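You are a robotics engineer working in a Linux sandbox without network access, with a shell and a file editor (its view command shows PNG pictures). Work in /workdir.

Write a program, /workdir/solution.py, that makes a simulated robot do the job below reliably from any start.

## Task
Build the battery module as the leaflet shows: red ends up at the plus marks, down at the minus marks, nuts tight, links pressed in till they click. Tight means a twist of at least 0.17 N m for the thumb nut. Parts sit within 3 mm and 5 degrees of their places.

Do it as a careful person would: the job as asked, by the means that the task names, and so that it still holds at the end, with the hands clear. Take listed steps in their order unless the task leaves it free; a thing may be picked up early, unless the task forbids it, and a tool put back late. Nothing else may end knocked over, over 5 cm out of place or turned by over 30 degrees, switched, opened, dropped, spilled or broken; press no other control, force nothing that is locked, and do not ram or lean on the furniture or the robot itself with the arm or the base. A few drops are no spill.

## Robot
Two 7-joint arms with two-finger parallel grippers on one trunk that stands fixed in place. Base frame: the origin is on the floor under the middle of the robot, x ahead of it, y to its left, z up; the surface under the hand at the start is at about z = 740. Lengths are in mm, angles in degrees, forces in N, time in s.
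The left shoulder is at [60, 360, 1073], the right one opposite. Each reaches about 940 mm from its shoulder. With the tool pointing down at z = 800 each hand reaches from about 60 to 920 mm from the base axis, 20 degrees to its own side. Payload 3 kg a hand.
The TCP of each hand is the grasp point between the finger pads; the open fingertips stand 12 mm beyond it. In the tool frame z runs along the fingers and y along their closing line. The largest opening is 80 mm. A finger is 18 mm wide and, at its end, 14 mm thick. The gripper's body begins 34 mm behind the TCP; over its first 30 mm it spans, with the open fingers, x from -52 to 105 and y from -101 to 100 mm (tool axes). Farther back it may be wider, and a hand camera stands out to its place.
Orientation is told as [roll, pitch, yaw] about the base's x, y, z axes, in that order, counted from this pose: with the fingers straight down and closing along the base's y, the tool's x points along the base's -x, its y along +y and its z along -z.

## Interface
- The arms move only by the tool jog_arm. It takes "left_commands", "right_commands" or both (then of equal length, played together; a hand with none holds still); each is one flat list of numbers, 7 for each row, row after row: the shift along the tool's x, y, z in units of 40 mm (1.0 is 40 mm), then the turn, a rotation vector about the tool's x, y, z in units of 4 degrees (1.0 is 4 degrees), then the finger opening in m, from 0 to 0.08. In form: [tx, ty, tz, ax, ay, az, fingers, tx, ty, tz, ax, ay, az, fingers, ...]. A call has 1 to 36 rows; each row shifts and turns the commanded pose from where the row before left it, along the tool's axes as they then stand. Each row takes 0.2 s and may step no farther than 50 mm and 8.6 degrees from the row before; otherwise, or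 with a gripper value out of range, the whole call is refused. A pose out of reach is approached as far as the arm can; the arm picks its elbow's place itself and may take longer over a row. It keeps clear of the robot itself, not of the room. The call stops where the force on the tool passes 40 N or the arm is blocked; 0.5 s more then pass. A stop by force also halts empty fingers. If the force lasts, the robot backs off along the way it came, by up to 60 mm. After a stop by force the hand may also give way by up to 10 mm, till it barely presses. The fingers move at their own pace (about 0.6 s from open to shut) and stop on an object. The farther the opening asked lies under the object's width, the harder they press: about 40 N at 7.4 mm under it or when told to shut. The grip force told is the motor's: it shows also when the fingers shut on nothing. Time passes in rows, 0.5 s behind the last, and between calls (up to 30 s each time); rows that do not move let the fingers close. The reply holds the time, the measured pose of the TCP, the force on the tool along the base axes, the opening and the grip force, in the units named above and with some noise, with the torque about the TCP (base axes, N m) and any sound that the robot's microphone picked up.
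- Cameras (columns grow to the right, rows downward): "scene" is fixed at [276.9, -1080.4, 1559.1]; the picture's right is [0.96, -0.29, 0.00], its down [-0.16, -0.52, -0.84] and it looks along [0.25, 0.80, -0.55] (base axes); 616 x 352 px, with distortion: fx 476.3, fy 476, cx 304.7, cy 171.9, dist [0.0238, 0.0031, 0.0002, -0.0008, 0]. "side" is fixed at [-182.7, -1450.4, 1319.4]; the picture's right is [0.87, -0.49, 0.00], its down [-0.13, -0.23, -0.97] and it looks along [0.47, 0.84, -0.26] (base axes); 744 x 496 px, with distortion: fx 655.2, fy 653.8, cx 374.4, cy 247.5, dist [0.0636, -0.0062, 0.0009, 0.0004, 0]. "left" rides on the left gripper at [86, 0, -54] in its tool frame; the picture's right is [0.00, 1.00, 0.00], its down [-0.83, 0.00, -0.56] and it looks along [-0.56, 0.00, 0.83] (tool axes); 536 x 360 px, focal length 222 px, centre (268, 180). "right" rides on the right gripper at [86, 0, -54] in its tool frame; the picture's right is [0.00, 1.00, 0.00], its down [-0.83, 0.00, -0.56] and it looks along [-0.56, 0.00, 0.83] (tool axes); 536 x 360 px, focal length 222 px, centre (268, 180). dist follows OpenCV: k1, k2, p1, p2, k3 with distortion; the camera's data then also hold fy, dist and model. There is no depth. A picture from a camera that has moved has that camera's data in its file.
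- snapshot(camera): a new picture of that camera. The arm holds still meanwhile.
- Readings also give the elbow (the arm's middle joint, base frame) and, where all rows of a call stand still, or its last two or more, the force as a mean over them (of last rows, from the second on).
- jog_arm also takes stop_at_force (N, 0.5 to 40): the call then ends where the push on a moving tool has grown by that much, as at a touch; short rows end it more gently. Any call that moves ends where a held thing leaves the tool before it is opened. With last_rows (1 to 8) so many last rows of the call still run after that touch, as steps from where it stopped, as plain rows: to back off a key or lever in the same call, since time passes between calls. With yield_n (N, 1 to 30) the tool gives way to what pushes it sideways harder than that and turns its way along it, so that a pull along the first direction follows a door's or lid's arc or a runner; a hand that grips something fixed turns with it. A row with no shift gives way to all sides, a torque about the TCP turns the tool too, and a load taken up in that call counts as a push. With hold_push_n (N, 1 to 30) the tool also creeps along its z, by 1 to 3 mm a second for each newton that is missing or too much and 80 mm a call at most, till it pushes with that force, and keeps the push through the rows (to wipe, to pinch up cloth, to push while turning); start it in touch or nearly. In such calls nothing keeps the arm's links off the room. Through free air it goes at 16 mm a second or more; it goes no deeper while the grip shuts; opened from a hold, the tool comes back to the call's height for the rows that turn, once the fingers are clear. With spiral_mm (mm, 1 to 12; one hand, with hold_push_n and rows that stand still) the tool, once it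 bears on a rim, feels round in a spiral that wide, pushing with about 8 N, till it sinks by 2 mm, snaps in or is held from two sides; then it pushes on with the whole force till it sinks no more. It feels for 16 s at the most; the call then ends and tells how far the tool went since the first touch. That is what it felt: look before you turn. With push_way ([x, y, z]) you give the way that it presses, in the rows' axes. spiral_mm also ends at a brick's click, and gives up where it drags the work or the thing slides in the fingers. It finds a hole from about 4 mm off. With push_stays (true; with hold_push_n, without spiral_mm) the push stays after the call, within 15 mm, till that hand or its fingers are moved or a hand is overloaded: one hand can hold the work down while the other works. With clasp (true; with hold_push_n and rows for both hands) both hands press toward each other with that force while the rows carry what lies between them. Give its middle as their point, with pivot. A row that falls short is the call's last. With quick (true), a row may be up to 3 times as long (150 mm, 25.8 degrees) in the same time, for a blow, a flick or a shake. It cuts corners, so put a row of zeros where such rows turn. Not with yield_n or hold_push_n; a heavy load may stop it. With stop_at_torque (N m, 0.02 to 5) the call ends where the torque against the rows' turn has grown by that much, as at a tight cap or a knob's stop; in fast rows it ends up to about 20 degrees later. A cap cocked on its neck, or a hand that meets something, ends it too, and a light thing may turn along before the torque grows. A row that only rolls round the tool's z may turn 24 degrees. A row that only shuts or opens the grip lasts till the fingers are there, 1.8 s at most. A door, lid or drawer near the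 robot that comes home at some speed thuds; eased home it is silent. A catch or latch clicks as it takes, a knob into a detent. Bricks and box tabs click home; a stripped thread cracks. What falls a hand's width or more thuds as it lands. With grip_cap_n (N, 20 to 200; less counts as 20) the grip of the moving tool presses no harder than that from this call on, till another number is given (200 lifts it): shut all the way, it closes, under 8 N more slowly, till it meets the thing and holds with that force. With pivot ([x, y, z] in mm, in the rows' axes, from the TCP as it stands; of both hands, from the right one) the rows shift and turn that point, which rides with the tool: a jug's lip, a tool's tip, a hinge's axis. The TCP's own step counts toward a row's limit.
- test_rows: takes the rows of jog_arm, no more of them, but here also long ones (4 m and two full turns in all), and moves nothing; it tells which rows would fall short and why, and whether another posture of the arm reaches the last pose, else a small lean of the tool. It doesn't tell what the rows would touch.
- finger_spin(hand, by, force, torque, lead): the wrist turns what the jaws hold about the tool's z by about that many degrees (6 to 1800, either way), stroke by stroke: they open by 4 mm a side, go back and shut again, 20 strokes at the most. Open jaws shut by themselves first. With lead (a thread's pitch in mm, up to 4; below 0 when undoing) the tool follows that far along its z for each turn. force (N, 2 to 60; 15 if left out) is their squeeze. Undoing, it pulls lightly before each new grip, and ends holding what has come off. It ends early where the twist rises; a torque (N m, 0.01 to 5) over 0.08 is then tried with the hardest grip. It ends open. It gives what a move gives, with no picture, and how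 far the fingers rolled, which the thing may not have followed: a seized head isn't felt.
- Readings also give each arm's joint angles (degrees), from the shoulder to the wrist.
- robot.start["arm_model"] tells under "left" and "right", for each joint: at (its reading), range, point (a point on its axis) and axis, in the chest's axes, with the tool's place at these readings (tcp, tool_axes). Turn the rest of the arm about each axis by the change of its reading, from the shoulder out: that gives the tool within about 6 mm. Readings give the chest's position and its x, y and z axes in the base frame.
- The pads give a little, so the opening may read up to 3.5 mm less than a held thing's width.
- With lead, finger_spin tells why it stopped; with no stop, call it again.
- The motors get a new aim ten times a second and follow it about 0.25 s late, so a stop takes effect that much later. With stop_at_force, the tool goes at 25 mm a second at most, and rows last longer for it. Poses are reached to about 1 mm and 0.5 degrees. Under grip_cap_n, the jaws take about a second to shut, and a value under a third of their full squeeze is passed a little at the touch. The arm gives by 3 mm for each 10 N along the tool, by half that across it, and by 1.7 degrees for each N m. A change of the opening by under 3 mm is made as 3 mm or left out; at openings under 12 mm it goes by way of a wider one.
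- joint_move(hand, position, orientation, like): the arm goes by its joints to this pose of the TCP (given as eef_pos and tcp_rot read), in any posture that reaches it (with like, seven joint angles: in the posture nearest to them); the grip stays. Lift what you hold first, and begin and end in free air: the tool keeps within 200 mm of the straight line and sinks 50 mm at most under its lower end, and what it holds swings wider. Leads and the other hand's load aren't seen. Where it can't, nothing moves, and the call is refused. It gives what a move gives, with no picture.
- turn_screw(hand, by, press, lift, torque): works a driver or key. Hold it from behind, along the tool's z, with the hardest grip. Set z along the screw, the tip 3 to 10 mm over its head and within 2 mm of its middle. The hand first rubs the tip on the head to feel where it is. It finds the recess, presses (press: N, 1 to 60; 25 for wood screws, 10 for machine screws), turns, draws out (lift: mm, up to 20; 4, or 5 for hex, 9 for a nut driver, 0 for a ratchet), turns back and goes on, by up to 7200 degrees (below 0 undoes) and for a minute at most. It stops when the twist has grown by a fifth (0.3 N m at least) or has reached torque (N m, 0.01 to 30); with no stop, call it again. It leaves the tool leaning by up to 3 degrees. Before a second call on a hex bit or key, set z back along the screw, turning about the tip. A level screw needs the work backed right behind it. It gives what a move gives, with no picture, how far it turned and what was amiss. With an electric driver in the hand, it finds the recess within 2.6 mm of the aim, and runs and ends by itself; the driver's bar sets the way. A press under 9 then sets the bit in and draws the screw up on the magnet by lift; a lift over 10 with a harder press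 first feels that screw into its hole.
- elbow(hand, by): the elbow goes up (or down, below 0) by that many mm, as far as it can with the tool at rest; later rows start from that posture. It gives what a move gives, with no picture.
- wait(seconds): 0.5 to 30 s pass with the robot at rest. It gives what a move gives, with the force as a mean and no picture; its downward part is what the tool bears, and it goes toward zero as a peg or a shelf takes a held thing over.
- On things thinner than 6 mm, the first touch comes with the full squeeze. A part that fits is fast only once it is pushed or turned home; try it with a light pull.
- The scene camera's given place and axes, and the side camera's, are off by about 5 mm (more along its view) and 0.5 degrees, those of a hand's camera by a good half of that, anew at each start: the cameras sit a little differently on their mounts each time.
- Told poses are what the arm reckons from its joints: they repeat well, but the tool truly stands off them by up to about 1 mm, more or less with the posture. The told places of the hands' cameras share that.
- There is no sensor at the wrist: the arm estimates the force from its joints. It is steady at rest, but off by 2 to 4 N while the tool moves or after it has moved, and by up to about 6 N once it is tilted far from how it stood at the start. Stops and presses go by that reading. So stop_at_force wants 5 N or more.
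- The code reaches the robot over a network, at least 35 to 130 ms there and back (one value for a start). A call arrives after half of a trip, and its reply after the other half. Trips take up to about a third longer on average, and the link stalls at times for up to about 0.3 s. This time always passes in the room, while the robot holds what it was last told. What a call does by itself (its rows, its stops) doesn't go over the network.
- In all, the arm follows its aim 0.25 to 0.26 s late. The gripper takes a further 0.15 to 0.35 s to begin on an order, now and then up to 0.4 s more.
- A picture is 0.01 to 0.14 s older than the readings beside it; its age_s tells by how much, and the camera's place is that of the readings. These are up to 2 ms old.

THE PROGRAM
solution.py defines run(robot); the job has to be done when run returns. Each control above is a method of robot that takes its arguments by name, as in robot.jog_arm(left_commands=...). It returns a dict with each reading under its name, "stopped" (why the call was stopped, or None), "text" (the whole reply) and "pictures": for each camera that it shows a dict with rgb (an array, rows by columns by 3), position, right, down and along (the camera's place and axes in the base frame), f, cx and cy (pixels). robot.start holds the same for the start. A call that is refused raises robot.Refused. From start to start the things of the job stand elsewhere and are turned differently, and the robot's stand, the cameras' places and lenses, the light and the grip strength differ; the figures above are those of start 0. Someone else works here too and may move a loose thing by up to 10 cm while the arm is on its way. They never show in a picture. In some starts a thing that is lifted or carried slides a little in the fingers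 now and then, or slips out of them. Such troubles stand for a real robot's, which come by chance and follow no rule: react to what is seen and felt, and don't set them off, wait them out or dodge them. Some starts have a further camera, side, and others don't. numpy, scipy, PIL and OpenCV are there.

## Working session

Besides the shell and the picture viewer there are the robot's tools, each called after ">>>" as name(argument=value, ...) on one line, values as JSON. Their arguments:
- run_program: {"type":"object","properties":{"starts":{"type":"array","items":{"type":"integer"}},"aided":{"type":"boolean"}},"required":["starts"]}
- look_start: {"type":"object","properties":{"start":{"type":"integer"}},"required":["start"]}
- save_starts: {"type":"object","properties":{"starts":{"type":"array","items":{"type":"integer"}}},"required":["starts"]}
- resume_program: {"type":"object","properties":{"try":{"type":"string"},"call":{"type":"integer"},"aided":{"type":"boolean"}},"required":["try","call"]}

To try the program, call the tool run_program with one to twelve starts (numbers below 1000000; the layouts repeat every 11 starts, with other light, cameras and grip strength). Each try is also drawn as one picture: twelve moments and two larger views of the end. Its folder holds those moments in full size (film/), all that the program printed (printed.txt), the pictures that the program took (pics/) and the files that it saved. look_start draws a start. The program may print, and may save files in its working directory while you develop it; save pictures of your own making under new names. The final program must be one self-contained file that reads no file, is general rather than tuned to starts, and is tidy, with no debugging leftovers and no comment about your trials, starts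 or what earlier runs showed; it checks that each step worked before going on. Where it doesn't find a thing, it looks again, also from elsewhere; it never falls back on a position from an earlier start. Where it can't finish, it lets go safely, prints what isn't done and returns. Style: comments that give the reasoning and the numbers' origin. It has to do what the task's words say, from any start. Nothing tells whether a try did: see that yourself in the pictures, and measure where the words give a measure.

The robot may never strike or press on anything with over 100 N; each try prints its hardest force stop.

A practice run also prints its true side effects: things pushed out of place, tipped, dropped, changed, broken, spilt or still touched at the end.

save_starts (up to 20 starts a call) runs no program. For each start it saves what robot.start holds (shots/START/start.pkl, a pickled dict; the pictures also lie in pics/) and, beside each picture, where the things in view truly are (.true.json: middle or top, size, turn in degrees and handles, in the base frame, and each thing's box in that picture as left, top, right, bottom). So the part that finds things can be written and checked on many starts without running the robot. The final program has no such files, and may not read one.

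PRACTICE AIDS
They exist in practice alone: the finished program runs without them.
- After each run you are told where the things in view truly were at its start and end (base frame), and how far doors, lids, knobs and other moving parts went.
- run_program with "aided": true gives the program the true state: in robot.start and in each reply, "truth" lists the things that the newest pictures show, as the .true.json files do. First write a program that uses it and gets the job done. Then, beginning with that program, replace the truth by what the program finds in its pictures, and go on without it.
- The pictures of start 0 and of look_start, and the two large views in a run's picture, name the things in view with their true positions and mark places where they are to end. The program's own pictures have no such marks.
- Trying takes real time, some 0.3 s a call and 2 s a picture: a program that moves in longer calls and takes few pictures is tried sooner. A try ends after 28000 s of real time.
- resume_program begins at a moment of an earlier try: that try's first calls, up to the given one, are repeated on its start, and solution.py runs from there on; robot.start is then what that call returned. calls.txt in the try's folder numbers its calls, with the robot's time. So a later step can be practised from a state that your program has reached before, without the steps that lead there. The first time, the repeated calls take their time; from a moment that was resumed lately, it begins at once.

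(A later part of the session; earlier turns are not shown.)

```bash
cd /workdir; export OMP_NUM_THREADS=1 OPENBLAS_NUM_THREADS=1; cat src/a_head.py src/b_shapes.py; cat w/rnd.py w/off.py
```

```text
"""Build the battery module of the leaflet: cells, top frame, thumb nuts, links.

The hand cameras are calibrated on the finger pads and the holder's marks, and then find
every thing by fitting its measured shape to their pictures. Each part is looked at again just
before it is taken, in the fingers, and in its seat. One that does not lie ready for its seat
(on its side, or too far out) is first set down upright on free table. After any trouble, such
as a part that slips out, the hands withdraw and look at everything anew.

Lengths are in mm, angles in degrees; a pose is a 4 x 4 matrix in the base frame.
"""
import functools
import itertools
import re

import cv2
import numpy as np
from scipy.ndimage import map_coordinates
from scipy.spatial import cKDTree
from scipy.spatial.transform import Rotation

TABLE = 740.0  # the height of the bench top
EX, EY, EZ = np.eye(3)
DOWN = np.diag([-1.0, 1.0, -1.0])  # the tool's axes at roll = pitch = yaw = 0


class Trouble(Exception):
    """A step went wrong in a way that a fresh look and another try may mend."""


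# ---------------------------------------------------------------- geometry

def first(pair):
    return pair[0]


def both(half):
    return -half, half


def turn(degrees):
    """Rotation matrix (or matrices) for a rotation vector given in degrees."""
    return Rotation.from_rotvec(np.radians(degrees)).as_matrix()


def rotvec(matrix):
    """The inverse of turn."""
    return np.degrees(Rotation.from_matrix(matrix).as_rotvec())


def pose(place=(0, 0, 0), axes=np.eye(3)):
    """One pose, or a stack of them."""
    place, axes = np.asarray(place, float), np.asarray(axes, float)
    out = np.zeros(np.broadcast_shapes(place.shape[:-1], axes.shape[:-2]) + (4, 4))
    out[..., :3, :3], out[..., :3, 3], out[..., 3, 3] = axes, place, 1
    return out


def carry(frame, points):
    """Points given in a frame (or in each of a stack of frames), seen from outside it."""
    return points @ np.swapaxes(frame[..., :3, :3], -1, -2) + frame[..., None, :3, 3]


def nudged(frame, change):
    """The pose shifted by change[:3] and turned about its own origin by change[3:]."""
    change = np.asarray(change, float)
    return pose(frame[..., :3, 3] + change[..., :3], turn(change[..., 3:]) @ frame[..., :3, :3])


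def raised(frame, by):
    return pose(frame[..., :3, 3] + np.multiply.outer(by, EZ), frame[..., :3, :3])


def size(vector):
    return np.linalg.norm(vector, axis=-1)


def unit(vector):
    return vector / size(vector)[..., None]


def offset(a, b):
    """The shift and the turn from pose b to pose a. In its size a degree counts as a millimetre."""
    return np.r_[a[:3, 3] - b[:3, 3], rotvec(a[:3, :3] @ b[:3, :3].T)]


def angle(a, b):
    return np.degrees(np.arctan2(size(np.cross(a, b)), np.sum(a * b, -1)))


def swing(a, b):
    """Rotation vector of the shortest turn that takes direction a to direction b."""
    axis = np.cross(a, b)
    length = size(axis)[..., None]
    return np.where(length > 1e-9, axis / np.maximum(length, 1e-9), EX) * angle(a, b)[..., None]


def lattice(box, spacing):
    """Points that fill a box (a range for each axis), its corners among them."""
    lines = [np.linspace(low, high, int(np.ceil((high - low) / spacing)) + 1) for low, high in box]
    return np.array(list(itertools.product(*lines)))


def tool_axes(yaw=0.0, pitch=0.0):
    """The axes of a tool that points down, but for a pitch about its closing line."""
    return turn(np.multiply.outer(yaw, EZ)) @ turn(np.multiply.outer(pitch, EY)) @ DOWN


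# ---------------------------------------------------------------- shapes
# All sizes were measured in close pictures of the hand cameras.

class Prism:
    """A convex outline in x and y, drawn out along z, in one colour class.
    With `facing` it is a flat print (a mark, a hole's mouth) seen from +z or -z only."""

    def __init__(self, outline, z, colour=None, facing=0):
        self.outline, self.z = np.array(outline, float), z
        self.colour, self.facing = colour, facing
        self.corners = np.array([[*point, height] for height in z for point in self.outline])
        self.sides = np.roll(self.outline, -1, 0) - self.outline
        outward = unit(np.c_[self.sides[:, 1], -self.sides[:, 0], 0 * self.sides[:, 0]])
        self.normals = np.vstack([outward, EZ, -EZ])
        self.levels = np.r_[np.sum(outward[:, :2] * self.outline, 1), z[1], -z[0]]

    def outside(self, points):
        """How far each point lies outside (below 0: inside)."""
        return (points @ self.normals.T - self.levels).max(-1)

    def skin(self, spacing):
        """Points spread over the surface, each with its normal (rows of six)."""
        def spread(low, high, least=1):
            count = max(least, round((high - low) / spacing))
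            return low + (np.arange(count) + 0.5) * (high - low) / count

        rows = []
        if not self.facing:
            ends = np.cumsum(size(self.sides))
            for way in spread(0, ends[-1], 6):
                i = np.searchsorted(ends, way)
                point = self.outline[i] + self.sides[i] * (1 - (ends[i] - way) / size(self.sides[i]))
                rows += [[*point, z, *self.normals[i]] for z in spread(*self.z)]
        low, high = self.outline.min(0), self.outline.max(0)
        for x, y in itertools.product(spread(low[0], high[0], 2), spread(low[1], high[1], 2)):
            if self.outside(np.array([x, y, np.mean(self.z)])) <= 0:
                rows += [[x, y, self.z[way > 0], 0, 0, way] for way in (-1, 1) if way != -self.facing]
        return np.array(rows)


def block(x, y, z, colour=None, facing=0):
    return Prism([(x[0], y[0]), (x[1], y[0]), (x[1], y[1]), (x[0], y[1])], z, colour, facing)


def rod(x, radius, z, colour=None, facing=0):
    around = np.radians(np.arange(0, 360, 15))
    return Prism(np.c_[x + radius * np.cos(around), radius * np.sin(around)], z, colour, facing)


def at(z):
    """The z range of a flat print."""
    return z - 0.06, z + 0.06


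class Shape:
    """A kind of thing: its prisms, the colour to look for first, and the ways it can rest
    on the table (axes, the height of its origin, and a malus for how rare that is)."""

    def __init__(self, name, prisms, seed=None, rests=(), spacing=8):
        self.name, self.prisms, self.seed, self.rests = name, prisms, seed, rests
        self.solids = [prism for prism in prisms if not prism.facing]
        self.corners = np.vstack([prism.corners for prism in self.solids])
        probes, colours = [], []
        for prism in prisms:
            skin = prism.skin(spacing)
            for other in prisms:
                if other is not prism:
                    skin = skin[other.outside(skin[:, :3] + 0.03 * skin[:, 3:]) > 0]
            if prism.colour:
                probes += list(skin)
                colours += [prism.colour] * len(skin)
        self.probes, self.colours = np.array(probes), np.array(colours)  # where pictures are tested
        self.anchors = self.probes[np.isin(self.colours, (seed, "mark", "warm")), :3]  # those in the seed colour
        self.area = np.prod(np.sort(np.ptp(self.corners, axis=0))[1:])  # of its largest side
        self.lever = size(self.corners).max()
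        self.cloud = np.vstack([np.r_[prism.corners, prism.skin(8)[:, :3]]
                                for prism in self.solids if prism.colour != "table"])


class Thing:
    """A shape at a pose. Its cloud of surface points is what the hands must keep clear of."""

    def __init__(self, shape, frame):
        self.shape, self.pose = shape, frame

    @property
    def place(self):
        return self.pose[:3, 3]

    def cloud(self):
        return carry(self.pose, self.shape.cloud)


UPRIGHT, ON_SIDE, ON_END, INVERTED = np.eye(3), turn(90 * EX), turn(90 * EY), turn(180 * EX)
SLOTS = 26.0 * np.arange(-2.5, 3)  # pockets and frame holes, along the holder
STUDS = both(98.0)

# The cell's z points to its red end.
CELL = Shape("cell", [
    rod(0, 10.4, (-34.2, 22.5), "teal"), rod(0, 10.8, (22.5, 33), "red"),
    rod(0, 9.5, (-35, -34.2)), rod(0, 10.5, (33, 35)),
    rod(0, 9.05, at(35), "red", 1), rod(0, 8.45, at(-35), "pale", -1),
], "teal", [(UPRIGHT, 35, 0), (INVERTED, 40, 0), (INVERTED, 35, 0.02), (ON_SIDE, 10.5, 0.02)], spacing=10)
# The frame's underside has wide recesses for the cells; its top has narrow holes for the links.
FRAME = Shape("top frame", [
    block(both(111), both(18), both(7.3)),
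    *(block(both(111), both(18), at(7.28 * way), "pale", way) for way in both(1)),
    *(rod(x, 6.35, at(7.3), "hole", 1) for x in SLOTS),
    *(rod(x, 10.9, at(-7.3), "hole", -1) for x in SLOTS),
    *(rod(x, 4.7, at(7.3 * way), "hole", way) for x in STUDS for way in both(1)),
], "pale", [(UPRIGHT, 7.3, 0), (INVERTED, 7.3, 0.02), (ON_END, 111, 0.06)], spacing=13)
NUT = Shape("thumb nut", [rod(0, 12.15, (-2.8, 8.3), "dark"), rod(0, 6.6, (-8.3, -2.8), "dark")],
            "dark", [(UPRIGHT, 8.3, 0), (ON_SIDE, 12.15, 0.05), (INVERTED, 8.3, 0.05)], spacing=6)
# On its side a link lies on the edges of its plate and its handle, 3 degrees past level.
LINK = Shape("link", [
    block(both(19.7), both(6.6), (-3, 10.5), "warm"), block(both(21.7), both(8.2), (-5.7, -3), "warm"),
    *(rod(x, 4.5, (-11.5, -5.7), "warm") for x in both(13)),
], "orange", [(turn(93 * EX), 7.6, 0), (UPRIGHT, 11.5, 0.02), (INVERTED, 10.5, 0.05)], spacing=6)
RACK = Shape("rack", [
    block(both(65), both(20), (0, 24), "pale"), *(rod(x, 12.5, at(24), None, 1) for x in (-42, 0, 42)),
], "pale", [(UPRIGHT, 0, 0)], spacing=14)
# The leaflet (421 x 301, leaning back by 30 degrees) has z along its lower edge and y up.
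# The strip of table before it tells it from a larger sheet farther off.
LEAFLET = Shape("leaflet", [
    Prism([(0, 3), (4, 1), (154, 262), (150, 264)], both(210.5), "pale"),
    block((4, 190), (0, 2), both(210.5), "pale"), block((-30, -4), (-0.1, 0), both(210.5), "table"),
], "pale", [(ON_SIDE, 0, 0)], spacing=45)
LEAFLET.cloud *= [1, 1, 1.03]  # its points stop 4 mm short of its thin side edges; this takes them 2 mm beyond
# The holder is bolted 400 mm behind the table's front edge and 730 mm or more from the wall on the left.
WALL = np.array([[x, 730, z] for x in range(-400, 400, 25) for z in range(0, 500, 25)])
PARTS = {CELL: 6, FRAME: 1, NUT: 2, LINK: 3}


def holder_shape(colours=("mark",) * 6):
    """The holder, x along the row of pockets, with its marks on the +y side."""
    return Shape("holder", [
        block(both(124), both(44.5), (0, 8), "pale"), block(both(111), both(18), (8, 31), "dark"),
        *(block((x - 10, x + 10), (22, 40), at(8.3), colour, 1) for x, colour in zip(SLOTS, colours)),
        *(rod(x, 7, (31, 73.5)) for x in STUDS), *(rod(x, 3, (73.5, 107.5)) for x in STUDS),
    ], "red", [(UPRIGHT, 0, 0)], spacing=20)


def hand_boxes(opening):
    """Fingers (tip, middle, root), palm, camera and wrist as boxes in the tool frame."""
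    gap = opening / 2
    fingers = [(both(9.5), (gap, gap + 13), (-5, 12)), (both(9.5), (gap + 5, gap + 19), (-14, -5)),
               (both(10.5), (gap + 7, gap + 25), (-34, -14))]
    fingers += [(x, (-y[1], -y[0]), z) for x, y, z in fingers]
    body = [(both(27), both(101), (-50, -34)), (both(32), both(102), (-100, -50)),
            ((-53, 30), both(24), (-100, -46)), ((30, 97), both(24), (-110, -46)),
            ((97, 106), both(24), (-110, -55)), (both(38), both(98), (-155, -100)),
            (both(46), both(46), (-290, -100))]
    return np.array(fingers + body, float)

import sys; ARGS=sys.argv[1:]; sys.argv=['x','a','b']
exec(open('/workdir/w/dry.py').read().split("if __name__")[0])
def layout(seed):
    g=np.random.default_rng(seed); job=Job(R()); job.park=lambda but=None:0
    h=np.array([g.choice([670,720,770]),g.choice([-100,-50,0,50]),TABLE],float)
    job.holder=Thing(holder_shape(),pose(h,turn(90*EZ)))
    job.scenery=[Thing(RACK,pose(h+[x,235,0],turn(90*EZ))) for x in (-80,30)]
    def gap(t,others):
        a=t.cloud(); a=a[a[:,2]<TABLE+45][:,:2]; 
        b=np.vstack([carry(o.pose,np.vstack([p.skin(5)[:,:3] for p in o.shape.solids if p.colour!='table'])) for o in others]); b=b[b[:,2]<TABLE+75]
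        return cKDTree(b[:,:2]).query(a)[0].min()
    while True:
        t=Thing(LEAFLET,pose(h+[g.uniform(108,178),g.uniform(-105,55),0],turn(g.uniform(-14,14)*EZ)@ON_SIDE))
        if gap(Thing(LEAFLET,t.pose),job.things())>5: job.scenery.insert(0,t); break
    for x,y in ((-80,193),(30,193),(30,277)): job.loose.append(Thing(CELL,pose(h+[x,y,40],INVERTED)))
    for sh,n,c,r in ((FRAME,1,(-110,0),200),(CELL,3,(-40,190),230),(LINK,3,(-60,-130),180),(NUT,2,(-50,-255),180)):
        for _ in range(n):
            while True:
                d=g.uniform(-r,r,2)
                if size(d)>r: continue
                ax,z,_=sh.rests[1 if sh is LINK and g.random()<.1 else 0]
                t=Thing(sh,pose(h+[*(d+c),z],turn(g.uniform(0,360)*EZ)@ax))
                loc=carry(np.linalg.inv(job.scenery[0].pose),t.cloud())
                if ((loc[:,0]>-12)&(abs(loc[:,2])<222)).any() or np.hypot(*t.place[:2])>990 or t.cloud()[:,0].min()<330: continue
                if gap(t,job.things())>12: job.loose.append(t); break
    job.list_goals(np.array([0,1,0,1,0,1],bool))
    return job
def solve(job,out):
    n=0
    while job.goals:
        goal=job.goals[0]
        for _ in range(12):
            part,move=job.choose(goal); a=move.arm; place=move.target@move.grasp; n+=1
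            for o in job.arms:
                if o is not a: o.aim=route(o,o.home,40,job.cloud())[-1]
            route(a,raised(move.pick,45),move.opening,job.cloud()); a.aim=move.pick
            if move.width:
                a.part,a.grasp=part,move.grasp; route(a,raised(place,40),move.width,job.cloud(part))
            else: out.append('drag '+part.shape.name)
            if move.skew: out.append('skew %d'%move.skew)
            a.aim=raised(place,45); a.part=None; part.pose=settled(part.shape,move.target)
            if move.seats: job.loose.remove(part); job.built.append(part); break
        else: raise Trouble('12 moves')
        job.goals.pop(0)
    return n
if __name__=='__main__':
  for seed in (range(int(ARGS[0]),int(ARGS[1])) if ARGS[-1]!='l' else map(int,ARGS[:-1])):
    job=layout(seed); t=time.time(); out=[]
    try: n=solve(job,out); print(seed,'ok',n,out,'%.0fs'%(time.time()-t),flush=True)
    except Trouble as e:
        g=job.goals[0]
        print(seed,'FAIL',g.name,e,out,job.holder.place[:2],[(p.place-job.holder.place)[:2].round().tolist() for p in job.loose if p.shape is g.shape],'%.0fs'%(time.time()-t),flush=True)
import sys; ARGS=sys.argv[1:]; sys.argv=['x','a','b']
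exec(open('/workdir/w/dry.py').read().split("if __name__")[0])
def job_at(st):
    job=Job(R()); f=lambda L:[Thing(SH[n],p) for n,p in L]
    job.holder=Thing(holder_shape(),st['holder']); job.scenery,job.built,job.loose=f(st['scenery']),f(st['built']),f(st['loose'])
    job.list_goals(np.array([0,1,0,1,0,1],bool)); job.goals=job.goals[len(job.built):]; job.park=lambda but=None:0
    return job
def states(run): return pickle.load(open(f'/workdir/runs/{run}/states.pkl','rb'))
def topmap(things,name='',tools=(),sc=2,c=(740,0)):
    im=np.full((700,1000,3),255,np.uint8)
    P=lambda p:np.c_[500-sc*(p[:,1]-c[1]),350-sc*(p[:,0]-c[0])].astype(np.int32)
    C={'cell':(150,150,0),'link':(0,120,255),'thumb nut':(0,0,0)}
    for t in things:
        for p in t.shape.solids: cv2.polylines(im,[cv2.convexHull(P(carry(t.pose,p.corners)))],True,C.get(t.shape.name,(120,120,120)),1,cv2.LINE_AA)
    for T,o in tools:
        for b in hand_boxes(o)[:11]: cv2.polylines(im,[cv2.convexHull(P(carry(T,block(*b).corners)))],True,(0,0,255),1,cv2.LINE_AA)
    cv2.putText(im,name,(40,30),0,1,(0,0,255),2)
    return im
```

```bash
cd /workdir; cat src/f_job.py
```

```text
# ---------------------------------------------------------------- the job

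# Where each hand camera looks from (x, y to its own side, z, yaw, pitch), well above the
# cells and short of the leaflet. The second set looks behind what hid a part from the first.
LOOKOUTS = [[(520, 350, 1000, 0, 22), (760, 330, 980, 0, 10), (660, 90, 980, 0, 10), (500, 150, 1000, 0, 10)],
            [(420, 120, 980, 0, 20), (640, 150, 930, -70, 0), (700, 260, 930, 60, 0), (600, 470, 980, 0, 15)]]
# How far the tool may lean while it seats a part. A nut is spun about the tool's axis.
SEATING_LEAN = {CELL: 31, FRAME: 22, NUT: 2, LINK: 22}
TWIST = 0.26  # N m asked of the wrist: half as much again as the 0.17 that counts as tight


def on_end(part):
    return part.shape is FRAME and abs(part.pose[2, 0]) > 0.95


class Goal:
    """A part's seat in the holder. Coming down, it first meets something `entry` mm higher."""

    def __init__(self, name, shape, frame, entry):
        self.name, self.shape, self.pose, self.entry = name, shape, frame, entry

    def height(self, frame):
        return frame[2, 3] - self.pose[2, 3]

    def seats(self):
        """The poses in which a part may have come to rest on its way in."""
        return raised(self.pose, np.arange(0, self.entry - 2, 3.5))

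    def guides(self, frame):
        """Whether a part with this pose has entered its seat, if not all the way."""
        level = raised(frame, -self.height(frame))
        return apart(self.shape, level, self.pose) < 5 and -4 < self.height(frame) < self.entry - 3


class Job:
    """What is known of the bench, and the steps that build the module."""

    def __init__(self, robot):
        self.robot = robot
        self.arms = [Arm(robot, side) for side in ("left", "right")]
        self.holder, self.goals = None, []
        self.scenery, self.built, self.loose = [], [], []  # leaflet and racks; parts in place; the others

    def things(self, but=None):
        return [t for t in [self.holder] + self.scenery + self.built + self.loose if t and t is not but]

    def cloud(self, but=None):
        wall = self.holder.place + WALL if self.holder else WALL[:0]
        return np.vstack([wall] + [thing.cloud() for thing in self.things(but)])

    def park(self, but=None):
        """Bring the hands home."""
        for arm in self.arms:
            if arm is not but and size(arm.miss(arm.home)) > 20:
                arm.lift_elbow()
                arm.go(*route(arm, arm.home, arm.width, self.cloud()))
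                arm.unwind()

    def travel(self, arm, end, opening=None):
        """Bring a hand to a pose through free air; the other one leaves the work first."""
        self.park(but=arm)
        arm.lift_elbow()
        way = route(arm, end, max(arm.width, opening or 0), self.cloud())
        if len(way) > 1 and opening is not None:  # the fingers open only once they are up
            arm.reach(way.pop(0))
        arm.reach(*way, opening=opening, rest=1)
        if arm.contorted and angle(end[:3, 2], -EZ) > 40:
            raise Trouble("the wrist would hang too low")

    # ---- looking

    def pictures(self, lookouts):
        """Look from these places with each hand, the one that is at the work first."""
        views = []
        for arm in sorted(self.arms, key=lambda a: a.aim[2, 3]):
            for x, y, z, yaw, pitch in lookouts:
                self.travel(arm, pose([x, y * arm.sign, z], tool_axes(yaw * arm.sign, pitch)), 80)
                views.append(arm.look())
        return views

    def learn_holder(self):
        """Find the holder and the leaflet, and calibrate both hands. Returns the pictures."""
        views = [View(self.robot.start["pictures"][arm.side], arm) for arm in self.arms]
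        for lookouts in LOOKOUTS:
            views += self.pictures(lookouts)
            for arm in self.arms:
                arm.mount = mount_from_pads([view for view in views if view.arm is arm][:2])
            for view in views:
                view.cover([])
            found = find(holder_shape(), views) + find(LEAFLET, views)
            if len(found) == 2 and plus_marks(views, found[0]).sum() == 3:
                break
        else:
            raise Trouble("the holder with its marks and the leaflet are not found")
        holder = self.holder = found[0]
        holder.pose[:3, :3] = squared(holder.pose[:3, :3])
        self.scenery = found[1:]
        plus = plus_marks(views, holder)
        holder.shape = holder_shape(np.where(plus, "red", "white"))
        seen = []
        for arm in self.arms[::-1]:
            close = []
            for yaw in (0, 75, -75):
                place = [*holder.place[:2] + [-25, 45 * arm.sign], TABLE + 145]
                self.travel(arm, pose(place, tool_axes(yaw * arm.sign)), 80)
                close.append(arm.look())
            own = [view for view in views if view.arm is arm]
            for view in own:
                view.cover([])
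            seen.append((arm, close, calibrate(arm, own + close, holder)))
        middle = np.mean([frame for _, _, frame in seen], 0)
        holder.pose = pose([*middle[:2, 3], TABLE], Rotation.from_matrix(middle[:3, :3]).as_matrix())
        for arm, close, frame in seen:
            arm.correct(holder.place - frame[:3, 3], close)
            log('calib', arm.side, arm.mount, arm.bias, arm.lead, holder.place)  #DEV
        self.list_goals(plus)
        return views + [close[0] for _, close, _ in seen]

    def list_goals(self, plus):
        """The leaflet's steps, in order. Heights are of each part's middle over the table."""
        def goal(name, shape, x, z, entry, axes=UPRIGHT):
            return Goal(name, shape, self.holder.pose @ pose([x, 0, z], axes), entry)

        self.goals = [goal(f"cell {6 - k}", CELL, SLOTS[k], 49, 17, UPRIGHT if plus[k] else INVERTED)
                      for k in sorted(range(6), key=lambda k: (not plus[k], -k))]
        self.goals.append(goal("top frame", FRAME, 0, 83.2, 32))
        self.goals += [goal(f"{side} thumb nut", NUT, x, 98.8, 17) for side, x in zip(("right", "left"), STUDS)]
        self.goals += [goal(f"link {k}-{k + 1}", LINK, x, 96.2, 6) for k, x in ((1, 52), (3, 0), (5, -52))]

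    def search(self, views, least=0.5):
        """Find all that is not built in yet; returns whether every part is accounted for."""
        self.scenery = [thing for thing in self.scenery if thing.shape is LEAFLET]
        self.loose = []
        for view in views:
            view.cover(self.things())
        for shape in (FRAME, RACK, CELL, RACK, LINK, NUT):  # racks and cells hide each other
            if shape is RACK:
                self.scenery += find(RACK, views, 3 - len(self.scenery))
            else:
                left = [goal for goal in self.goals if goal.shape is shape]
                self.loose += find(shape, views, len(left), left[0].seats() if self.goals[0] in left else (), least)
        LOGSURVEY(self, views)  #DEV
        return len(self.loose + self.built) == sum(PARTS.values())

    def survey(self, views=()):
        """Find the loose parts, from further lookouts if one is missing or doubtful."""
        views = list(views)
        for lookouts in LOOKOUTS[bool(views):]:
            if views and self.search(views, 0.62):
                return
            views += self.pictures(lookouts)
        self.search(views)

    def look_closely(self, arm, part):
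        """Renew a part's pose from a picture; someone may have moved it meanwhile."""
        if on_end(part):
            return  # its faces then mirror the room; it was just put there, and the fingers' width checks it
        view = arm.look(self.things(part))
        quality, frame = renewed(part.shape, view, part.pose)
        LOGLOOK('close', view, part, quality, frame)  #DEV
        if quality < 0.55:
            found = find(part.shape, [view])
            if found:
                frame = found[0].pose
            elif quality < 0.35 or apart(part.shape, frame, part.pose) > 8:  # glare alone may halve the quality
                raise Trouble(f"the {part.shape.name} is not where it was")
            LOGLOOK('refound', view, part, quality, frame)  #DEV
        part.pose = frame

    def look_at_load(self, arm):
        """Renew the grasp from a picture. The pads leave the part free to slide in their
        plane and to turn about their closing line, but no more. A link shows the camera
        only its end, which tells too little; its seat is found by feel."""
        if arm.part.shape is LINK:
            return
        view, part = arm.look(self.things()), arm.part
        expected = view.tool @ np.linalg.inv(arm.grasp)
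        share, frame = refine(part.shape, [view], expected, [2, 0.2, 2, 0.3, 3, 0.3], (10, 6, 3, 2, 2), view.tool)
        LOGLOAD(view, part, share, expected, frame)  #DEV
        if share > 0.4 and np.abs(carry(frame - expected, part.shape.corners)).max() > 2.5:
            arm.grasp = np.linalg.inv(frame) @ view.tool

    # ---- planning

    def spots(self, part, goal, axes, height):
        """Targets on free table before the holder. Near is good, and so is a place from
        which an arm can go on to the goal."""
        grid = self.holder.place + [[x, y, height] for x in range(-290, 0, 40) for y in range(-400, 401, 40)]
        free = cKDTree(self.cloud(part)[:, :2]).query(grid[:, :2])[0] - part.shape.lever
        onward = np.min([arm.strain(pose(grid, DOWN)) + arm.strain(pose(goal.pose[:3, 3], DOWN)).clip(max=30)
                         for arm in self.arms], 0)
        costs = (onward + 0.2 * np.maximum(60 - free, 0)
                 + 0.01 * sum(size(grid - place) for place in (part.place, goal.pose[:3, 3])))
        best = np.argsort(np.where(free > 15, costs, 1000 - free))[:24]
        yaws = turn(np.arange(0, 360, 30)[:, None] * EZ) @ squared(axes)
        return Targets(pose(grid[best, None], yaws).reshape(-1, 4, 4), np.repeat(costs[best], len(yaws)))

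    def stages(self, part, frame):
        """Where a part with this pose may be brought, the most helpful first, each after its
        rank: the seat, then the table, by how far the part would still have to be turned over."""
        shape = part.shape
        goal = next(goal for goal in self.goals if goal.shape is shape)
        up = goal.pose[:3, 2]
        if goal is self.goals[0] and angle(frame[:3, 2], up) < 8:
            seats = twins(shape, goal.pose)
            yield -1, Targets(seats, np.zeros(len(seats)), SEATING_LEAN[shape])
        if shape in (NUT, LINK) and goal.guides(frame):
            return  # it may be fast already, so it must not be pulled
        rests = {round(angle(axes[:, 2], up) / 90): (axes, height) for axes, height, _ in shape.rests}
        overturned = frame[2, 2] < -0.7
        for rank, (axes, height) in sorted(rests.items(), key=first):
            if rank and shape is FRAME and not overturned:
                return  # on end it topples easily, so it is stood up only to be turned over
            if rank == 1 and shape in (NUT, LINK) and overturned:
                # So low over the table the hand cannot turn it a full quarter; it tips over the last 8 degrees.
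                axes, height = turn(98 * EX), height + 1
            for spin in (0, 180) if rank == 1 else (0,):
                yield rank, self.spots(part, goal, axes @ turn(spin * EZ), height)

    def plan(self, part):
        """The next move for a part, if there is one. A stop on the table must open the way to
        a better stage; failing that, any stop will do. The last resorts are a grasp askew and a drag."""
        cloud = self.cloud(part)

        def in_reach(move):
            self.park(but=move.arm)
            return move.arm.reaches(move.way())

        def leads_on(move, rank=np.inf):
            there = Thing(part.shape, settled(part.shape, move.target))
            better = list(itertools.takewhile(lambda stage: stage[0] < rank, self.stages(part, there.pose)))
            return not better or any(best_move(self.arms, there, targets, cloud, bool) for _, targets in better)

        fallback = None
        for rank, targets in self.stages(part, part.pose):
            for _ in range(8):
                move = best_move(self.arms, part, targets, cloud, in_reach)
                if not move:
                    break
                move.seats = rank < 0
                if move.seats or leads_on(move, rank):
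                    return move
                fallback = fallback or move
                targets.costs[[apart(LINK, move.target, other) < 45 and angle(move.target[:3, 0], other[:3, 0]) < 40
                               for other in targets.poses]] = np.inf
        if fallback or part.cloud()[:, 2].max() > TABLE + 32:
            return fallback
        for skew, (rank, targets) in itertools.product((12, -12, 24, -24, 36, -36), self.stages(part, part.pose)):
            move = rank >= 0 and part.shape is not NUT and best_move(self.arms, part, targets, cloud, in_reach, skew)
            if move:
                return move
        for gain, move in drags(self.arms, part, cloud):
            if leads_on(move) and in_reach(move):
                return move
            if gain > 5 and not fallback and in_reach(move):
                fallback = move
        return fallback

    def choose(self, goal):
        """The part to move next, with its move. First come a frame on end, parts that have strayed
        onto the holder, and, while the module is low, those that it would wall in against the leaflet.
        Then of the goal's kind the one that needs the least turning over and is nearest."""
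        def local(points):
            return carry(np.linalg.inv(self.holder.pose), points)[..., :2]

        def behind(part):
            along, across = local(part.place[None])[0]
            return across < -40 and abs(along) < 200

        def effort(part):
            turns = round(angle(part.pose[:3, 2], goal.pose[:3, 2]) / 90)
            fallen = part.shape is CELL and turns == 1  # every cell built in makes it harder to get at
            return not fallen, turns, not behind(part), size(part.place - goal.pose[:3, 3])

        strayed = [part for part in self.loose
                   if on_end(part) or np.all(abs(local(part.cloud())) < [111, 18], 1).any()]
        walled = [part for part in self.loose if goal.shape is CELL and part.shape is not CELL and behind(part)]
        suited = sorted((part for part in self.loose if part.shape is goal.shape), key=effort)
        for part in strayed + walled + suited:
            move = self.plan(part)
            if move:
                return part, move
        raise Trouble(f"no {goal.shape.name} " + ("can be taken" if suited else "is found"))

    # ---- moving parts

    def approach(self, part, move):
        """Look at the part from just above the grasp. Returns the move, or the one that replaces
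        it, once the part is seen to lie as that move expects."""
        for _ in range(5):
            LOGMOVE(move, part, move.seats)  #DEV
            self.travel(move.arm, raised(move.pick, 45), move.opening)
            self.look_closely(move.arm, part)
            if move.follow(part, self.cloud(part)):
                return move
            move = self.plan(part)
            if not move:
                break
        raise Trouble(f"no sure grasp is found for the {part.shape.name}")

    def drag(self, part, move):
        """The pads grip better than the table does, so a part that they press on follows them."""
        arm = move.arm
        arm.reach(raised(move.pick, 45), opening=move.opening)
        arm.reach(raised(move.pick, 8), stop_at_force=10)
        arm.go(raised(move.pick, -3), stop_at_force=6, step=2)
        arm.push(8)
        start = arm.aim
        arm.push(8, pose(move.target[:3, 3] - part.place) @ start, step=8)
        part.pose = pose((arm.aim - start)[:3, 3] * [1, 1, 0]) @ part.pose
        arm.reach(raised(arm.aim, 45))

    def take(self, part, move):
        """Come down round the part, ready to stop at a touch, and grip it; the width tells a miss."""
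        arm = move.arm
        arm.reach(raised(move.pick, 45), opening=move.opening)
        arm.reach(raised(move.pick, 20), stop_at_force=10)
        arm.reach(move.pick, stop_at_force=10, step=5)
        arm.go(opening=0, rest=2)
        if abs(arm.width - move.width) > 4.5:
            arm.go(opening=max(move.opening, arm.width + RELEASE), rest=3)
            raise Trouble(f"the fingers missed the {part.shape.name}")
        # Closing has drawn the part to the middle between the pads, and square with them.
        grasp = move.grasp @ np.linalg.inv(move.pick) @ arm.tool
        closing = move.grasp[:3, 1]
        arm.part, arm.grasp = part, pose(grasp[:3, 3] - ((grasp - move.grasp)[:3, 3] @ closing) * closing,
                                         turn(swing(grasp[:3, 1], closing)) @ grasp[:3, :3])
        self.loose.remove(part)

    def let_go(self, arm, frame):
        """Open the fingers a little and rise, leaving the part at this pose."""
        part, arm.part = arm.part, None
        part.pose = frame
        self.loose.append(part)
        arm.go(opening=arm.width + RELEASE, rest=3)
        arm.reach(raised(arm.aim, 20), step=10)
        arm.reach(raised(arm.aim, 25), rest=1)
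        return part

    def set_down(self, arm, target):
        """Put the held part on the table, feeling for the touch."""
        self.travel(arm, raised(target @ arm.grasp, 40))
        self.look_at_load(arm)
        tool = target @ arm.grasp
        if not arm.go(raised(tool, 8), stop_at_force=10):
            arm.go(raised(tool, -1), stop_at_force=6, step=2)
        self.let_go(arm, settled(arm.part.shape, target))

    def fit_in(self, arm, goal, seat):
        """Lower the held part into its seat, feeling for the way in if it meets a rim."""
        arm.clicked = False
        if not goal.guides(arm.load):
            self.travel(arm, raised(seat @ arm.grasp, goal.entry + 14))
            self.look_at_load(arm)
            for height in (10, 6, 3):  # each step takes out half of what friction left over
                if arm.go(raised(seat @ arm.grasp, goal.entry + height), rest=1, stop_at_force=10):
                    break
        arm.go(raised(arm.aim, -goal.height(arm.load) - 3), stop_at_force=8, step=3)
        LOGFIT('fit_in', arm, goal, seat @ arm.grasp)  #DEV
        if goal.height(arm.load) > (9 if goal.shape is NUT else 2.2):  # a nut's thread begins 7 mm up
            arm.push(10, spiral_mm=4)
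            LOGFIT('spiral', arm, goal, seat @ arm.grasp)  #DEV
        if goal.height(arm.load) > goal.entry - 3 and goal.shape is not LINK:  # for a link, the click tells
            raise Trouble("the way in is not found")

    def tighten(self, arm, goal):
        """Spin the nut down its thread (1 mm pitch, some 6 turns) and twist it tight."""
        part, arm.part = arm.part, None
        part.pose = goal.pose
        self.loose.append(part)
        for spins in range(7):
            stopped = arm.call("finger_spin", hand=arm.side, by=750, force=25, torque=TWIST, lead=1.0)
            arm.aim, arm.opening = arm.tool, arm.width
            log('  spun', arm.tool[:3, 3], arm.wrist_angles(arm.tool)[1])  #DEV
            # The tool sinks faster than the nut; it must not come to rub on the frame.
            place = [*goal.pose[:2, 3], max(arm.aim[2, 3], goal.pose[2, 3] + 8.5)]
            arm.reach(pose(place, tool_axes(arm.wrist_angles(arm.aim)[1])))
            if (stopped or spins >= 2) and self.twist(arm):
                break
        else:
            raise Trouble("the nut does not get tight")
        arm.reach(raised(arm.aim, 40))
        return part

    def twist(self, arm):
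        """Turn the nut with the hardest grip; returns whether it withstood the twist three times.
        The wrist's estimate is off by up to 0.15 N m, so once is not proof; and weak pads
        slip at about this twist, so not every turn reaches it."""
        start, held = pose(arm.aim[:3, 3], tool_axes(arm.middle_yaw(arm.aim) + 30)), 0
        for _ in range(6):
            arm.reach(start)
            arm.go(opening=0, rest=2)
            stopped = arm.go(start @ pose(axes=turn(45 * EZ)), twist=3, stop_at_torque=TWIST + 0.05)
            held += bool(stopped)
            log('  twist', bool(stopped), '%.1f' % angle(arm.tool[:3, 0], start[:3, 0]), arm.reply[arm.side + '_finger_force'])  #DEV
            arm.go(opening=36, rest=2)
            if held == 3:
                return True
        return False

    def press(self, arm, goal):
        """Push the link ever harder until it clicks; push fits take 30 N at most. A silent one
        is either cocked in the fingers or was fast before. A pull tells which; it is kept
        under the 12 N at which a link pops out."""
        for force in (14, 21, 26, 30):
            if not arm.clicked:
                arm.push(force)
                log('  pushed', force, 'left %.2f' % goal.height(arm.load), arm.clicked)  #DEV
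        arm.push(3)  # takes the aim back up, which the push has drawn far down
        if not arm.clicked:
            held = arm.go(raised(arm.aim, 12), stop_at_force=8, step=1)
            if not held or "pop" in arm.reply["text"]:
                raise Trouble("the link does not click")
        self.let_go(arm, goal.pose)

    def check(self, arm, part, goal):
        """Make sure in a picture that the part has stayed in its seat, and is all the way down."""
        view = arm.look(self.things(part))
        quality, frame = max((judge(part.shape, [view], seat, SEATED) for seat in goal.seats()), key=first)
        LOGLOOK('check', view, Thing(part.shape, goal.pose), quality, frame)  #DEV
        miss = (frame - goal.pose)[:3, 3] * [1, 1, part.shape is not LINK]  # a link's click tells its height better
        if quality < 0.5 or size(miss) > 3.5:
            raise Trouble(f"the {part.shape.name} is not seen down in its seat")
        self.loose.remove(part)
        self.built.append(part)

    def fill(self, goal):
        """Move parts until one sits in this seat."""
        for _ in range(12):
            MARK()  #DEV
            if any(arm.contorted for arm in self.arms):
                self.park()
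            part, move = self.choose(goal)
            move = self.approach(part, move)
            if not move.width:
                self.drag(part, move)
                continue
            self.take(part, move)
            arm = move.arm
            if not move.seats:
                self.set_down(arm, move.target)
                continue
            self.fit_in(arm, goal, move.target)
            MARK()  #DEV
            if goal.shape is NUT:
                self.tighten(arm, goal)
            elif goal.shape is LINK:
                self.press(arm, goal)
            else:
                self.let_go(arm, goal.pose)
            return self.check(arm, part, goal)
        raise Trouble("no part can be brought there")

    def withdraw(self):
        """Put down what a hand still holds, and take both hands out of the work."""
        for arm in self.arms:
            if arm.part:
                arm.reach(raised(arm.aim, 30))
                arm.part.pose = arm.load
                options = [targets for rank, targets in self.stages(arm.part, arm.load) if rank >= 0]
                cloud = self.cloud()
                _, target = min((targets.best(arm, arm.grasp, arm.width, cloud) for targets in options), key=first)
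                if target is None:  # no way of resting suits this grasp, so it is put down as it hangs
                    target = pose(options[0].poses[0, :3, 3], arm.load[:3, :3])
                    target = raised(target, TABLE - carry(target, arm.part.shape.corners)[:, 2].min())
                self.set_down(arm, target)
            elif arm.opening < arm.width - 2:  # shut on a part that stays where it is
                arm.go(opening=arm.width + RELEASE, rest=3)
        self.park()

    def work(self):
        """Go through the goals in order; after a trouble, look at everything anew."""
        troubles = 0
        while self.goals or not self.built:
            try:
                if troubles:
                    self.withdraw()
                if troubles or not self.goals:
                    self.survey(() if self.goals else self.learn_holder())
                self.fill(self.goals[0])
                self.goals.pop(0)
                troubles = 0
                for arm in self.arms:
                    arm.mishaps.clear()
            except (Trouble, ValueError) as trouble:  # a fit to a useless picture may raise the latter
                print(f"{self.goals[0].name if self.goals else 'first look'}: {trouble}")
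                log('TROUBLE', trouble)  #DEV
                for arm in self.arms:
                    arm.mishaps.append(arm.aim)
                troubles += 1
                if troubles == 10:
                    raise Trouble("ten tries have failed")


def run(robot):
    job = Job(robot)
    try:
        job.work()
        print("The battery module is built.")
    except Trouble as trouble:
        print(f"Giving up: {trouble}. Not done:", ", ".join(goal.name for goal in job.goals) or "everything")
    for _ in range(2):
        try:
            return job.withdraw()
        except (Trouble, ValueError) as trouble:
            print("The hands are not clear:", trouble)
```

```bash
cd /workdir; cat src/e_plan.py
```

```text
# ---------------------------------------------------------------- planning

def face(across, along, spacing):
    """Points on a face that the pads press on."""
    return np.array([[x, 0, z] for x in np.arange(-across, across + 0.1, spacing) for z in np.arange(*along, spacing)])


# The ways to take each part: a pose in the part whose y is the closing line, the width,
# and, in that pose, the best places of the TCP (x, z) and the face that is pressed.
# A cell is taken by its sides or ends, the frame by its edges, and a link by its handle's
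# sides, by its ends or, lying, between handle and peg.
GRIPS = {
    CELL: [(pose(axes=turn(90 * EZ)), 21, [(0, z) for z in (-29, -10, 10, 29)], face(0, (-35, 35), 1)),
           *((pose(axes=turn(way * EX)), 70, [(0, 0)], face(5, (-5, 6), 5)) for way in both(90))],
    NUT: [(pose(axes=turn(90 * EZ)), 24.3, [(0, 8)], face(0, (-2.5, 8.3), 0.8))],
    FRAME: [(pose(), 36, [(x, 0) for x in (0, -30, 30, -60, 60, -100, 100)], face(111, (-6, 7), 3))],
    LINK: [(pose(), 13.2, [(0, 4)], face(18, (-2, 10), 3)),
           (pose(axes=turn(90 * EZ)), 39.4, [(0, 4)], face(6, (-2, 10.5), 2.4)),
           *((pose([x, 0, -0.5], turn(way * EX)), 22, [(0, 0)], face(3, (-3, 4), 2))
             for x in both(13) for way in both(90))],
}
# The least room that each of hand_boxes needs; the wrist's shape is known only roughly.
MARGINS = np.array([1.5] * 6 + [3] * 5 + [5] * 2)
WRIST = 70  # the radius of a ball that holds the wrist, with 5 mm to spare
RELEASE = 9  # the fingers open by this much to let go
FINGERTIPS = np.array([[x, 0, 12] for x in both(9)])
SIDE_VIEW = np.array([[x, 0, z] for xs, _, zs in hand_boxes(0) for x in xs for z in zs])


def squared(axes):
    """The axes without a tilt of up to 5 degrees: the pads square a part as they shut."""
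    up = axes[2]
    return axes @ turn(swing(up.round(), up)) if abs(up).max() > 0.996 else axes


def twins(shape, frame):
    """The poses in which a part looks the same; a round one gets its x level first."""
    axes = frame[:3, :3]
    if shape in (CELL, NUT):
        level = unit(np.cross(EZ if abs(axes[2, 2]) < 0.99 else EY, axes[:, 2]))
        axes = np.transpose([level, np.cross(axes[:, 2], level), axes[:, 2]])
    spins = np.arange(0, 360, 15 if shape in (CELL, NUT) else 180)
    return pose(frame[:3, 3], squared(axes) @ turn(spins[:, None] * EZ))


def room(arm, tool, opening, cloud):
    """How far the hand stays clear of the points and the table, beyond its margins.
    More than 30 mm is not told apart."""
    boxes = hand_boxes(opening)
    lowest = tool[2, 3] + (boxes * tool[2, :3, None]).min(2).sum(1)
    cloud, wrist = cloud[cloud[:, 2] > lowest.min() - 30], arm.wrist(tool)
    round_wrist = size(cloud - wrist).min(initial=wrist[2] - TABLE - 15) - WRIST
    local = tool[:3, :3].T @ (cloud - tool[:3, 3]).T
    local = np.compress(abs(local[:2]).max(0) < 140, local, 1)
    squares = np.sum((local - np.clip(local, boxes[..., :1], boxes[..., 1:])) ** 2, 1)
    gaps = np.sqrt(squares.min(1, initial=np.inf)) - MARGINS
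    return min(gaps.min(), 30, round_wrist, 6 * (lowest.min() - TABLE - 1))


def shaft_room(arm, tool, opening, cloud):
    """The room on the way straight down to a tool pose."""
    least = np.inf
    for height in (0, 12, 30, 60, 100):
        least = min(least, room(arm, raised(tool, height), opening, cloud))
        if least < 0:
            break
    return least


def grasps(shape, start, end, lean):
    """The grasps (tool poses in the part's frame) that keep the hand 2 mm off the table at
    both poses of the part, each with its width and cost. The TCP backs away from its best
    place as far as that needs, while enough of the face stays between the pads."""
    for grip, width, places, points in GRIPS[shape]:
        closing = grip[:3, 1]
        if abs(start[2, :3] @ closing) > 0.45 or abs(end[2, :3] @ closing) > 0.07:
            continue
        floors = [(frame[2, :3], frame[2, 3] - TABLE - 2, SIDE_VIEW) for frame in (start, end)]
        if shape is LINK and abs(closing[2]) < 0.5:  # the fingertips stay on the handle, above the wider plate
            floors.insert(0, (EZ, 2.2, FINGERTIPS))
        for x, z in places:
            tools = grip @ pose([x, 0, z], tool_axes(0, np.arange(-180, 180, 3.0)))
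            for up, height, corners in floors:
                lack = np.maximum(-height - (carry(tools, corners) @ up).min(1), 0)
                tools[:, :3, 3] += lack[:, None] * (up - (up @ closing) * closing)
            local = carry(np.linalg.inv(tools) @ grip, points)
            bite = np.sum((abs(local[..., 0]) < 8) & (abs(local[..., 2] - 3) < 7.5), 1)
            heights = tools[:, :3, 3] @ (start[2, :3] + end[2, :3])
            # Best are a full bite, the middle of a long part, and the top of a cell, which stays clear of the others.
            costs = 0.8 * np.maximum(12 - bite, 0) + (x / 25) ** 2 - 0.1 * heights * (shape is CELL)
            leans = [angle(tools[:, :3, 2], -frame[2, :3]) for frame in (start, end)]
            for k in np.flatnonzero((bite >= 4) & (leans[0] < 76) & (leans[1] < lean)):
                yield tools[k], width, costs[k]


def crowding(space):
    """The cost of having less than 6 mm of room to spare."""
    return 1.5 * max(6 - space, 0) if space > 0 else np.inf


class Targets:
    """Poses for a part that differ in place and yaw only, each with a cost.
    There the tool may lean by `lean` at most."""

    def __init__(self, poses, costs, lean=76):
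        self.poses, self.costs, self.lean = poses, costs, lean

    def rough_costs(self, arm, grasp):
        return self.costs + arm.strain(self.poses @ grasp)

    def best(self, arm, grasp, width, cloud):
        """The cheapest pose at which this grasp has room to open, after its cost."""
        costs, best = self.rough_costs(arm, grasp), (np.inf, None)
        for k in np.argsort(costs):
            if costs[k] < best[0]:
                space = shaft_room(arm, self.poses[k] @ grasp, width + RELEASE, cloud)
                best = min(best, (costs[k] + crowding(space), self.poses[k]), key=first)
        return best


class Move:
    """One arm takes a part with the tool at `pick` and brings it to the pose `target`.
    With a width of 0 the part is not taken, but dragged. With a skew, the fingers come down
    askew to a lying part, and turn it by that many degrees as they shut."""

    def __init__(self, arm, pick, grasp, width, target=None, skew=0):
        self.arm, self.pick, self.grasp, self.width, self.target = arm, pick, grasp, width, target
        self.skew, self.opening, self.seats = skew, 80, False

    def way(self):
        """The corners of the tool's way, to test its reach."""
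        place = self.target @ self.grasp
        lifted = [raised(self.pick, 90), raised(place, 50)] if self.width else []
        return [raised(self.pick, 60), self.pick, *lifted, place]

    def follow(self, part, cloud):
        """Shift the pick along with the part's renewed pose. Returns whether that was
        a small change which leaves the hand its room."""
        change, self.pick = min(((size(offset(tool, self.pick)), tool)
                                 for tool in twins(part.shape, skewed(part, self.skew)) @ self.grasp), key=first)
        around = np.vstack([cloud, part.cloud()]) if self.width else cloud
        return change < 12 and shaft_room(self.arm, self.pick, self.opening, around) > 0


def skewed(part, skew):
    return nudged(part.pose, [0, 0, 0, 0, 0, skew])


def rough_moves(arms, part, targets, skew):
    """All moves within the arms' reach, each after the least that it can cost."""
    kinds = {}
    for start in twins(part.shape, skewed(part, skew)):
        kind = tuple(start[2, :3].round(1) + 0.0)  # twins with the same side up share their grasps
        if kind not in kinds:
            kinds[kind] = [(grasp, width, cost, [targets.rough_costs(arm, grasp).min() for arm in arms])
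                           for grasp, width, cost in grasps(part.shape, start, targets.poses[0], targets.lean)]
        for k, arm in enumerate(arms) if kinds[kind] else ():
            picks = start @ np.array([grasp for grasp, *_ in kinds[kind]])
            strains = arm.strain(picks) + 0.015 * size(rotvec(picks[:, :3, :3] @ arm.aim[:3, :3].T))
            idle = size(arm.aim[:3, 3] - arm.home[:3, 3]) < 20  # a change of arms takes time
            for pick, strain, (grasp, width, cost, ends) in zip(picks, strains, kinds[kind]):
                if np.isfinite(strain + ends[k]):
                    yield cost + strain + 2 * idle + ends[k], Move(arm, pick, grasp, width, skew=skew)


def best_move(arms, part, targets, cloud, possible, skew=0):
    """The cheapest move that has room at both ends and passes the test `possible`.
    Room is costly to work out, so that is done only while a move may yet be the best."""
    if skew and cKDTree(cloud).query(carry(skewed(part, skew), part.shape.cloud))[0].min() < 1:
        return None
    queue, ready, ends = sorted(rough_moves(arms, part, targets, skew), key=first, reverse=True), [], {}
    around = np.vstack([cloud, part.cloud()])
    while queue or ready:
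        if ready and (not queue or ready[-1][0] <= queue[-1][0]):
            move = ready.pop()[1]
            if possible(move):
                return move
            for others in (queue, ready):  # its near neighbours would fail alike
                others[:] = [pair for pair in others if pair[1].arm is not move.arm
                             or size(rotvec(pair[1].pick[:3, :3] @ move.pick[:3, :3].T)) > 16]
            continue
        cost, move = queue.pop()
        openings = np.minimum(move.width + 0.55 * abs(skew) + np.array([16, 10]), 80)  # askew, it spans more
        space, move.opening = max((shaft_room(move.arm, move.pick, opening, around), opening) for opening in openings)
        if space > 0:
            key = move.arm, move.grasp.tobytes()
            if key not in ends:
                ends[key] = targets.best(move.arm, move.grasp, move.width, cloud)
            end_cost, move.target = ends[key]
            if move.target is not None:
                cost += crowding(space) + end_cost - targets.rough_costs(move.arm, move.grasp).min()
                ready = sorted(ready + [(cost, move)], key=first, reverse=True)
    return None


def presses(arms, part, length, cloud):
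    """The hundred best ways to put one fingertip of the open hand on a lying part: the arm, the
    tool's pose, and the end of the part that is pressed (along `length`; 0 is its middle)."""
    yaws, pitches, fingers = np.reshape(np.meshgrid(range(0, 360, 15), range(-30, 46, 6), both(46)), (3, -1))
    axes, found = tool_axes(yaws, pitches), []
    tips = np.einsum("nij,jn->ni", axes, [-9 * np.sign(pitches), fingers, np.full(len(axes), 12)])  # the lowest edge
    for arm, end in itertools.product(arms, (0, -1, 1)):
        spot = part.place + 0.55 * end * part.shape.lever * length
        tools = pose([*spot[:2], part.cloud()[:, 2].max()] - tips, axes)
        found += [(strain + crowding(room(arm, tool, 80, cloud)), arm, tool, end)
                  for strain, tool in zip(arm.strain(tools), tools) if strain < np.inf]
    return [press for cost, *press in sorted(found, key=first)[:100] if cost < np.inf]


def drags(arms, part, cloud):
    """Moves that slide a lying part over the table under a fingertip, each after its gain, the best
    first. The part runs straight when it is pressed at its middle or its leading end; a cell goes
    lengthwise only. A gain is free table round it, up to the 60 mm that a hand needs, and nearness."""
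    points, length = part.cloud(), unit(part.pose[:3, 2 if part.shape is CELL else 0] * [1, 1, 0])
    low = cKDTree(cloud[(cloud[:, 2] > TABLE + 1) & (cloud[:, 2] < points[:, 2].max() + 5), :2])

    def gaps(shift):
        return low.query((points + shift)[..., :2])[0].clip(max=60)

    ways = turn(np.arange(0, 360, 180 if part.shape is CELL else 5)[:, None] * EZ) @ length
    slides = [(np.mean(gaps(far * way) - gaps(0)) - far * (0.02 + 0.1 * way[0]), far, way)
              for far in (30, 50, 80, 120, 180) for way in ways if on_table(part.place + far * way, 100)]
    options, start = presses(arms, part, length, cloud), twins(part.shape, part.pose)[0]
    for gain, far, way in sorted(slides, key=first, reverse=True):
        shift, steps = pose(far * way), np.arange(0, far + 1, 10)[:, None] * way
        for arm, tool, end in options if gaps(steps[:, None]).min() > min(6, gaps(0).min() - 1) else ():
            if (not end or end * length @ way > 0.8) and arm.strain(shift @ tool) < np.inf and all(
                    shaft_room(arm, pose(step) @ tool, 80, cloud) > 0 for step in [*steps[::-2], steps[0]]):
                yield gain, Move(arm, tool, np.linalg.inv(start) @ tool, 0, shift @ start)
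                break


class Relief:
    """How high a hand must pass over the table, to keep 14 mm or more from all that stands there.
    The map has squares of 10 mm, and each takes the greatest height within two of them.
    Even over bare table it clears a lying part, which someone may have put there."""

    def __init__(self, arm, opening, cloud):
        heights = np.full((200, 200), TABLE + 12)
        np.maximum.at(heights, self.squares(cloud), cloud[:, 2])
        self.heights = 14 + cv2.dilate(heights, np.uint8(np.hypot(*np.mgrid[-2:3, -2:3]) < 2.5))
        boxes = list(hand_boxes(opening))
        if arm.part:
            load = carry(np.linalg.inv(arm.grasp), arm.part.shape.corners)
            boxes.append(np.c_[load.min(0), load.max(0)])
        self.arm, self.hand = arm, np.vstack([lattice(box, 22) for box in boxes])
        ball = lattice([both(WRIST)] * 3, 20)
        self.ball = ball[abs(size(ball) - WRIST + 10) < 10]

    @staticmethod
    def squares(points):
        return tuple(np.clip(points[..., k] / 10 + shift, 0, 199).astype(int) for k, shift in enumerate((0, 100)))

    def lack(self, tools):
        """By how much each tool pose must rise."""
        points = np.hstack([carry(tools, self.hand), self.arm.wrist(tools)[:, None] + self.ball])
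        return np.maximum(self.heights[self.squares(points)] - points[..., 2], 0).max(1)


def route(arm, end, opening, cloud):
    """A free way to a tool pose: straight up, along a line or a bow, and straight down. The empty
    hand takes the shortest. A load is carried low, as by a careful person, and so rather round a
    tall thing than over it: the higher a part falls from, the farther it rolls."""
    relief, best = Relief(arm, opening, cloud), (np.inf, None)
    bows = [far * turn(way * EZ)[0] for far in (30, 60, 100, 150, 220) for way in range(0, 360, 30)]
    for bow in [np.zeros(3)] + bows:
        tools = np.array([arm.aim] + arm.between(arm.aim, end, 25, 8, bow))
        inner = tools[1:-1]
        if bow.any() and not (on_table(inner[:, :3, 3], 120).all() and np.isfinite(arm.strain(inner)).all()):
            continue
        # A hill is climbed at 45 degrees and its top is reached a step early, for the arm cuts corners.
        line, lack, steps = tools[:, 2, 3], relief.lack(tools), np.arange(len(tools))
        hills = np.where(lack > 0, line + lack, 0) - 25 * np.maximum(abs(steps - steps[:, None]) - 1, 0)
        way = np.array([arm.aim, *raised(tools, np.maximum(hills.max(1) - line, 0)), end])
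        lengths, heights = size(np.diff(way[:, :3, 3], axis=0)), (way[1:, 2, 3] + way[:-1, 2, 3]) / 2 - TABLE
        if hills.max() < 1080:
            best = min(best, (lengths @ (0.5 + bool(arm.part) * (heights / 100) ** 2), way), key=first)
    if best[1] is None:
        raise Trouble("no free way for the hand")
    return [b for a, b in zip(best[1], best[1][1:]) if not np.allclose(a, b)] or [end]
```

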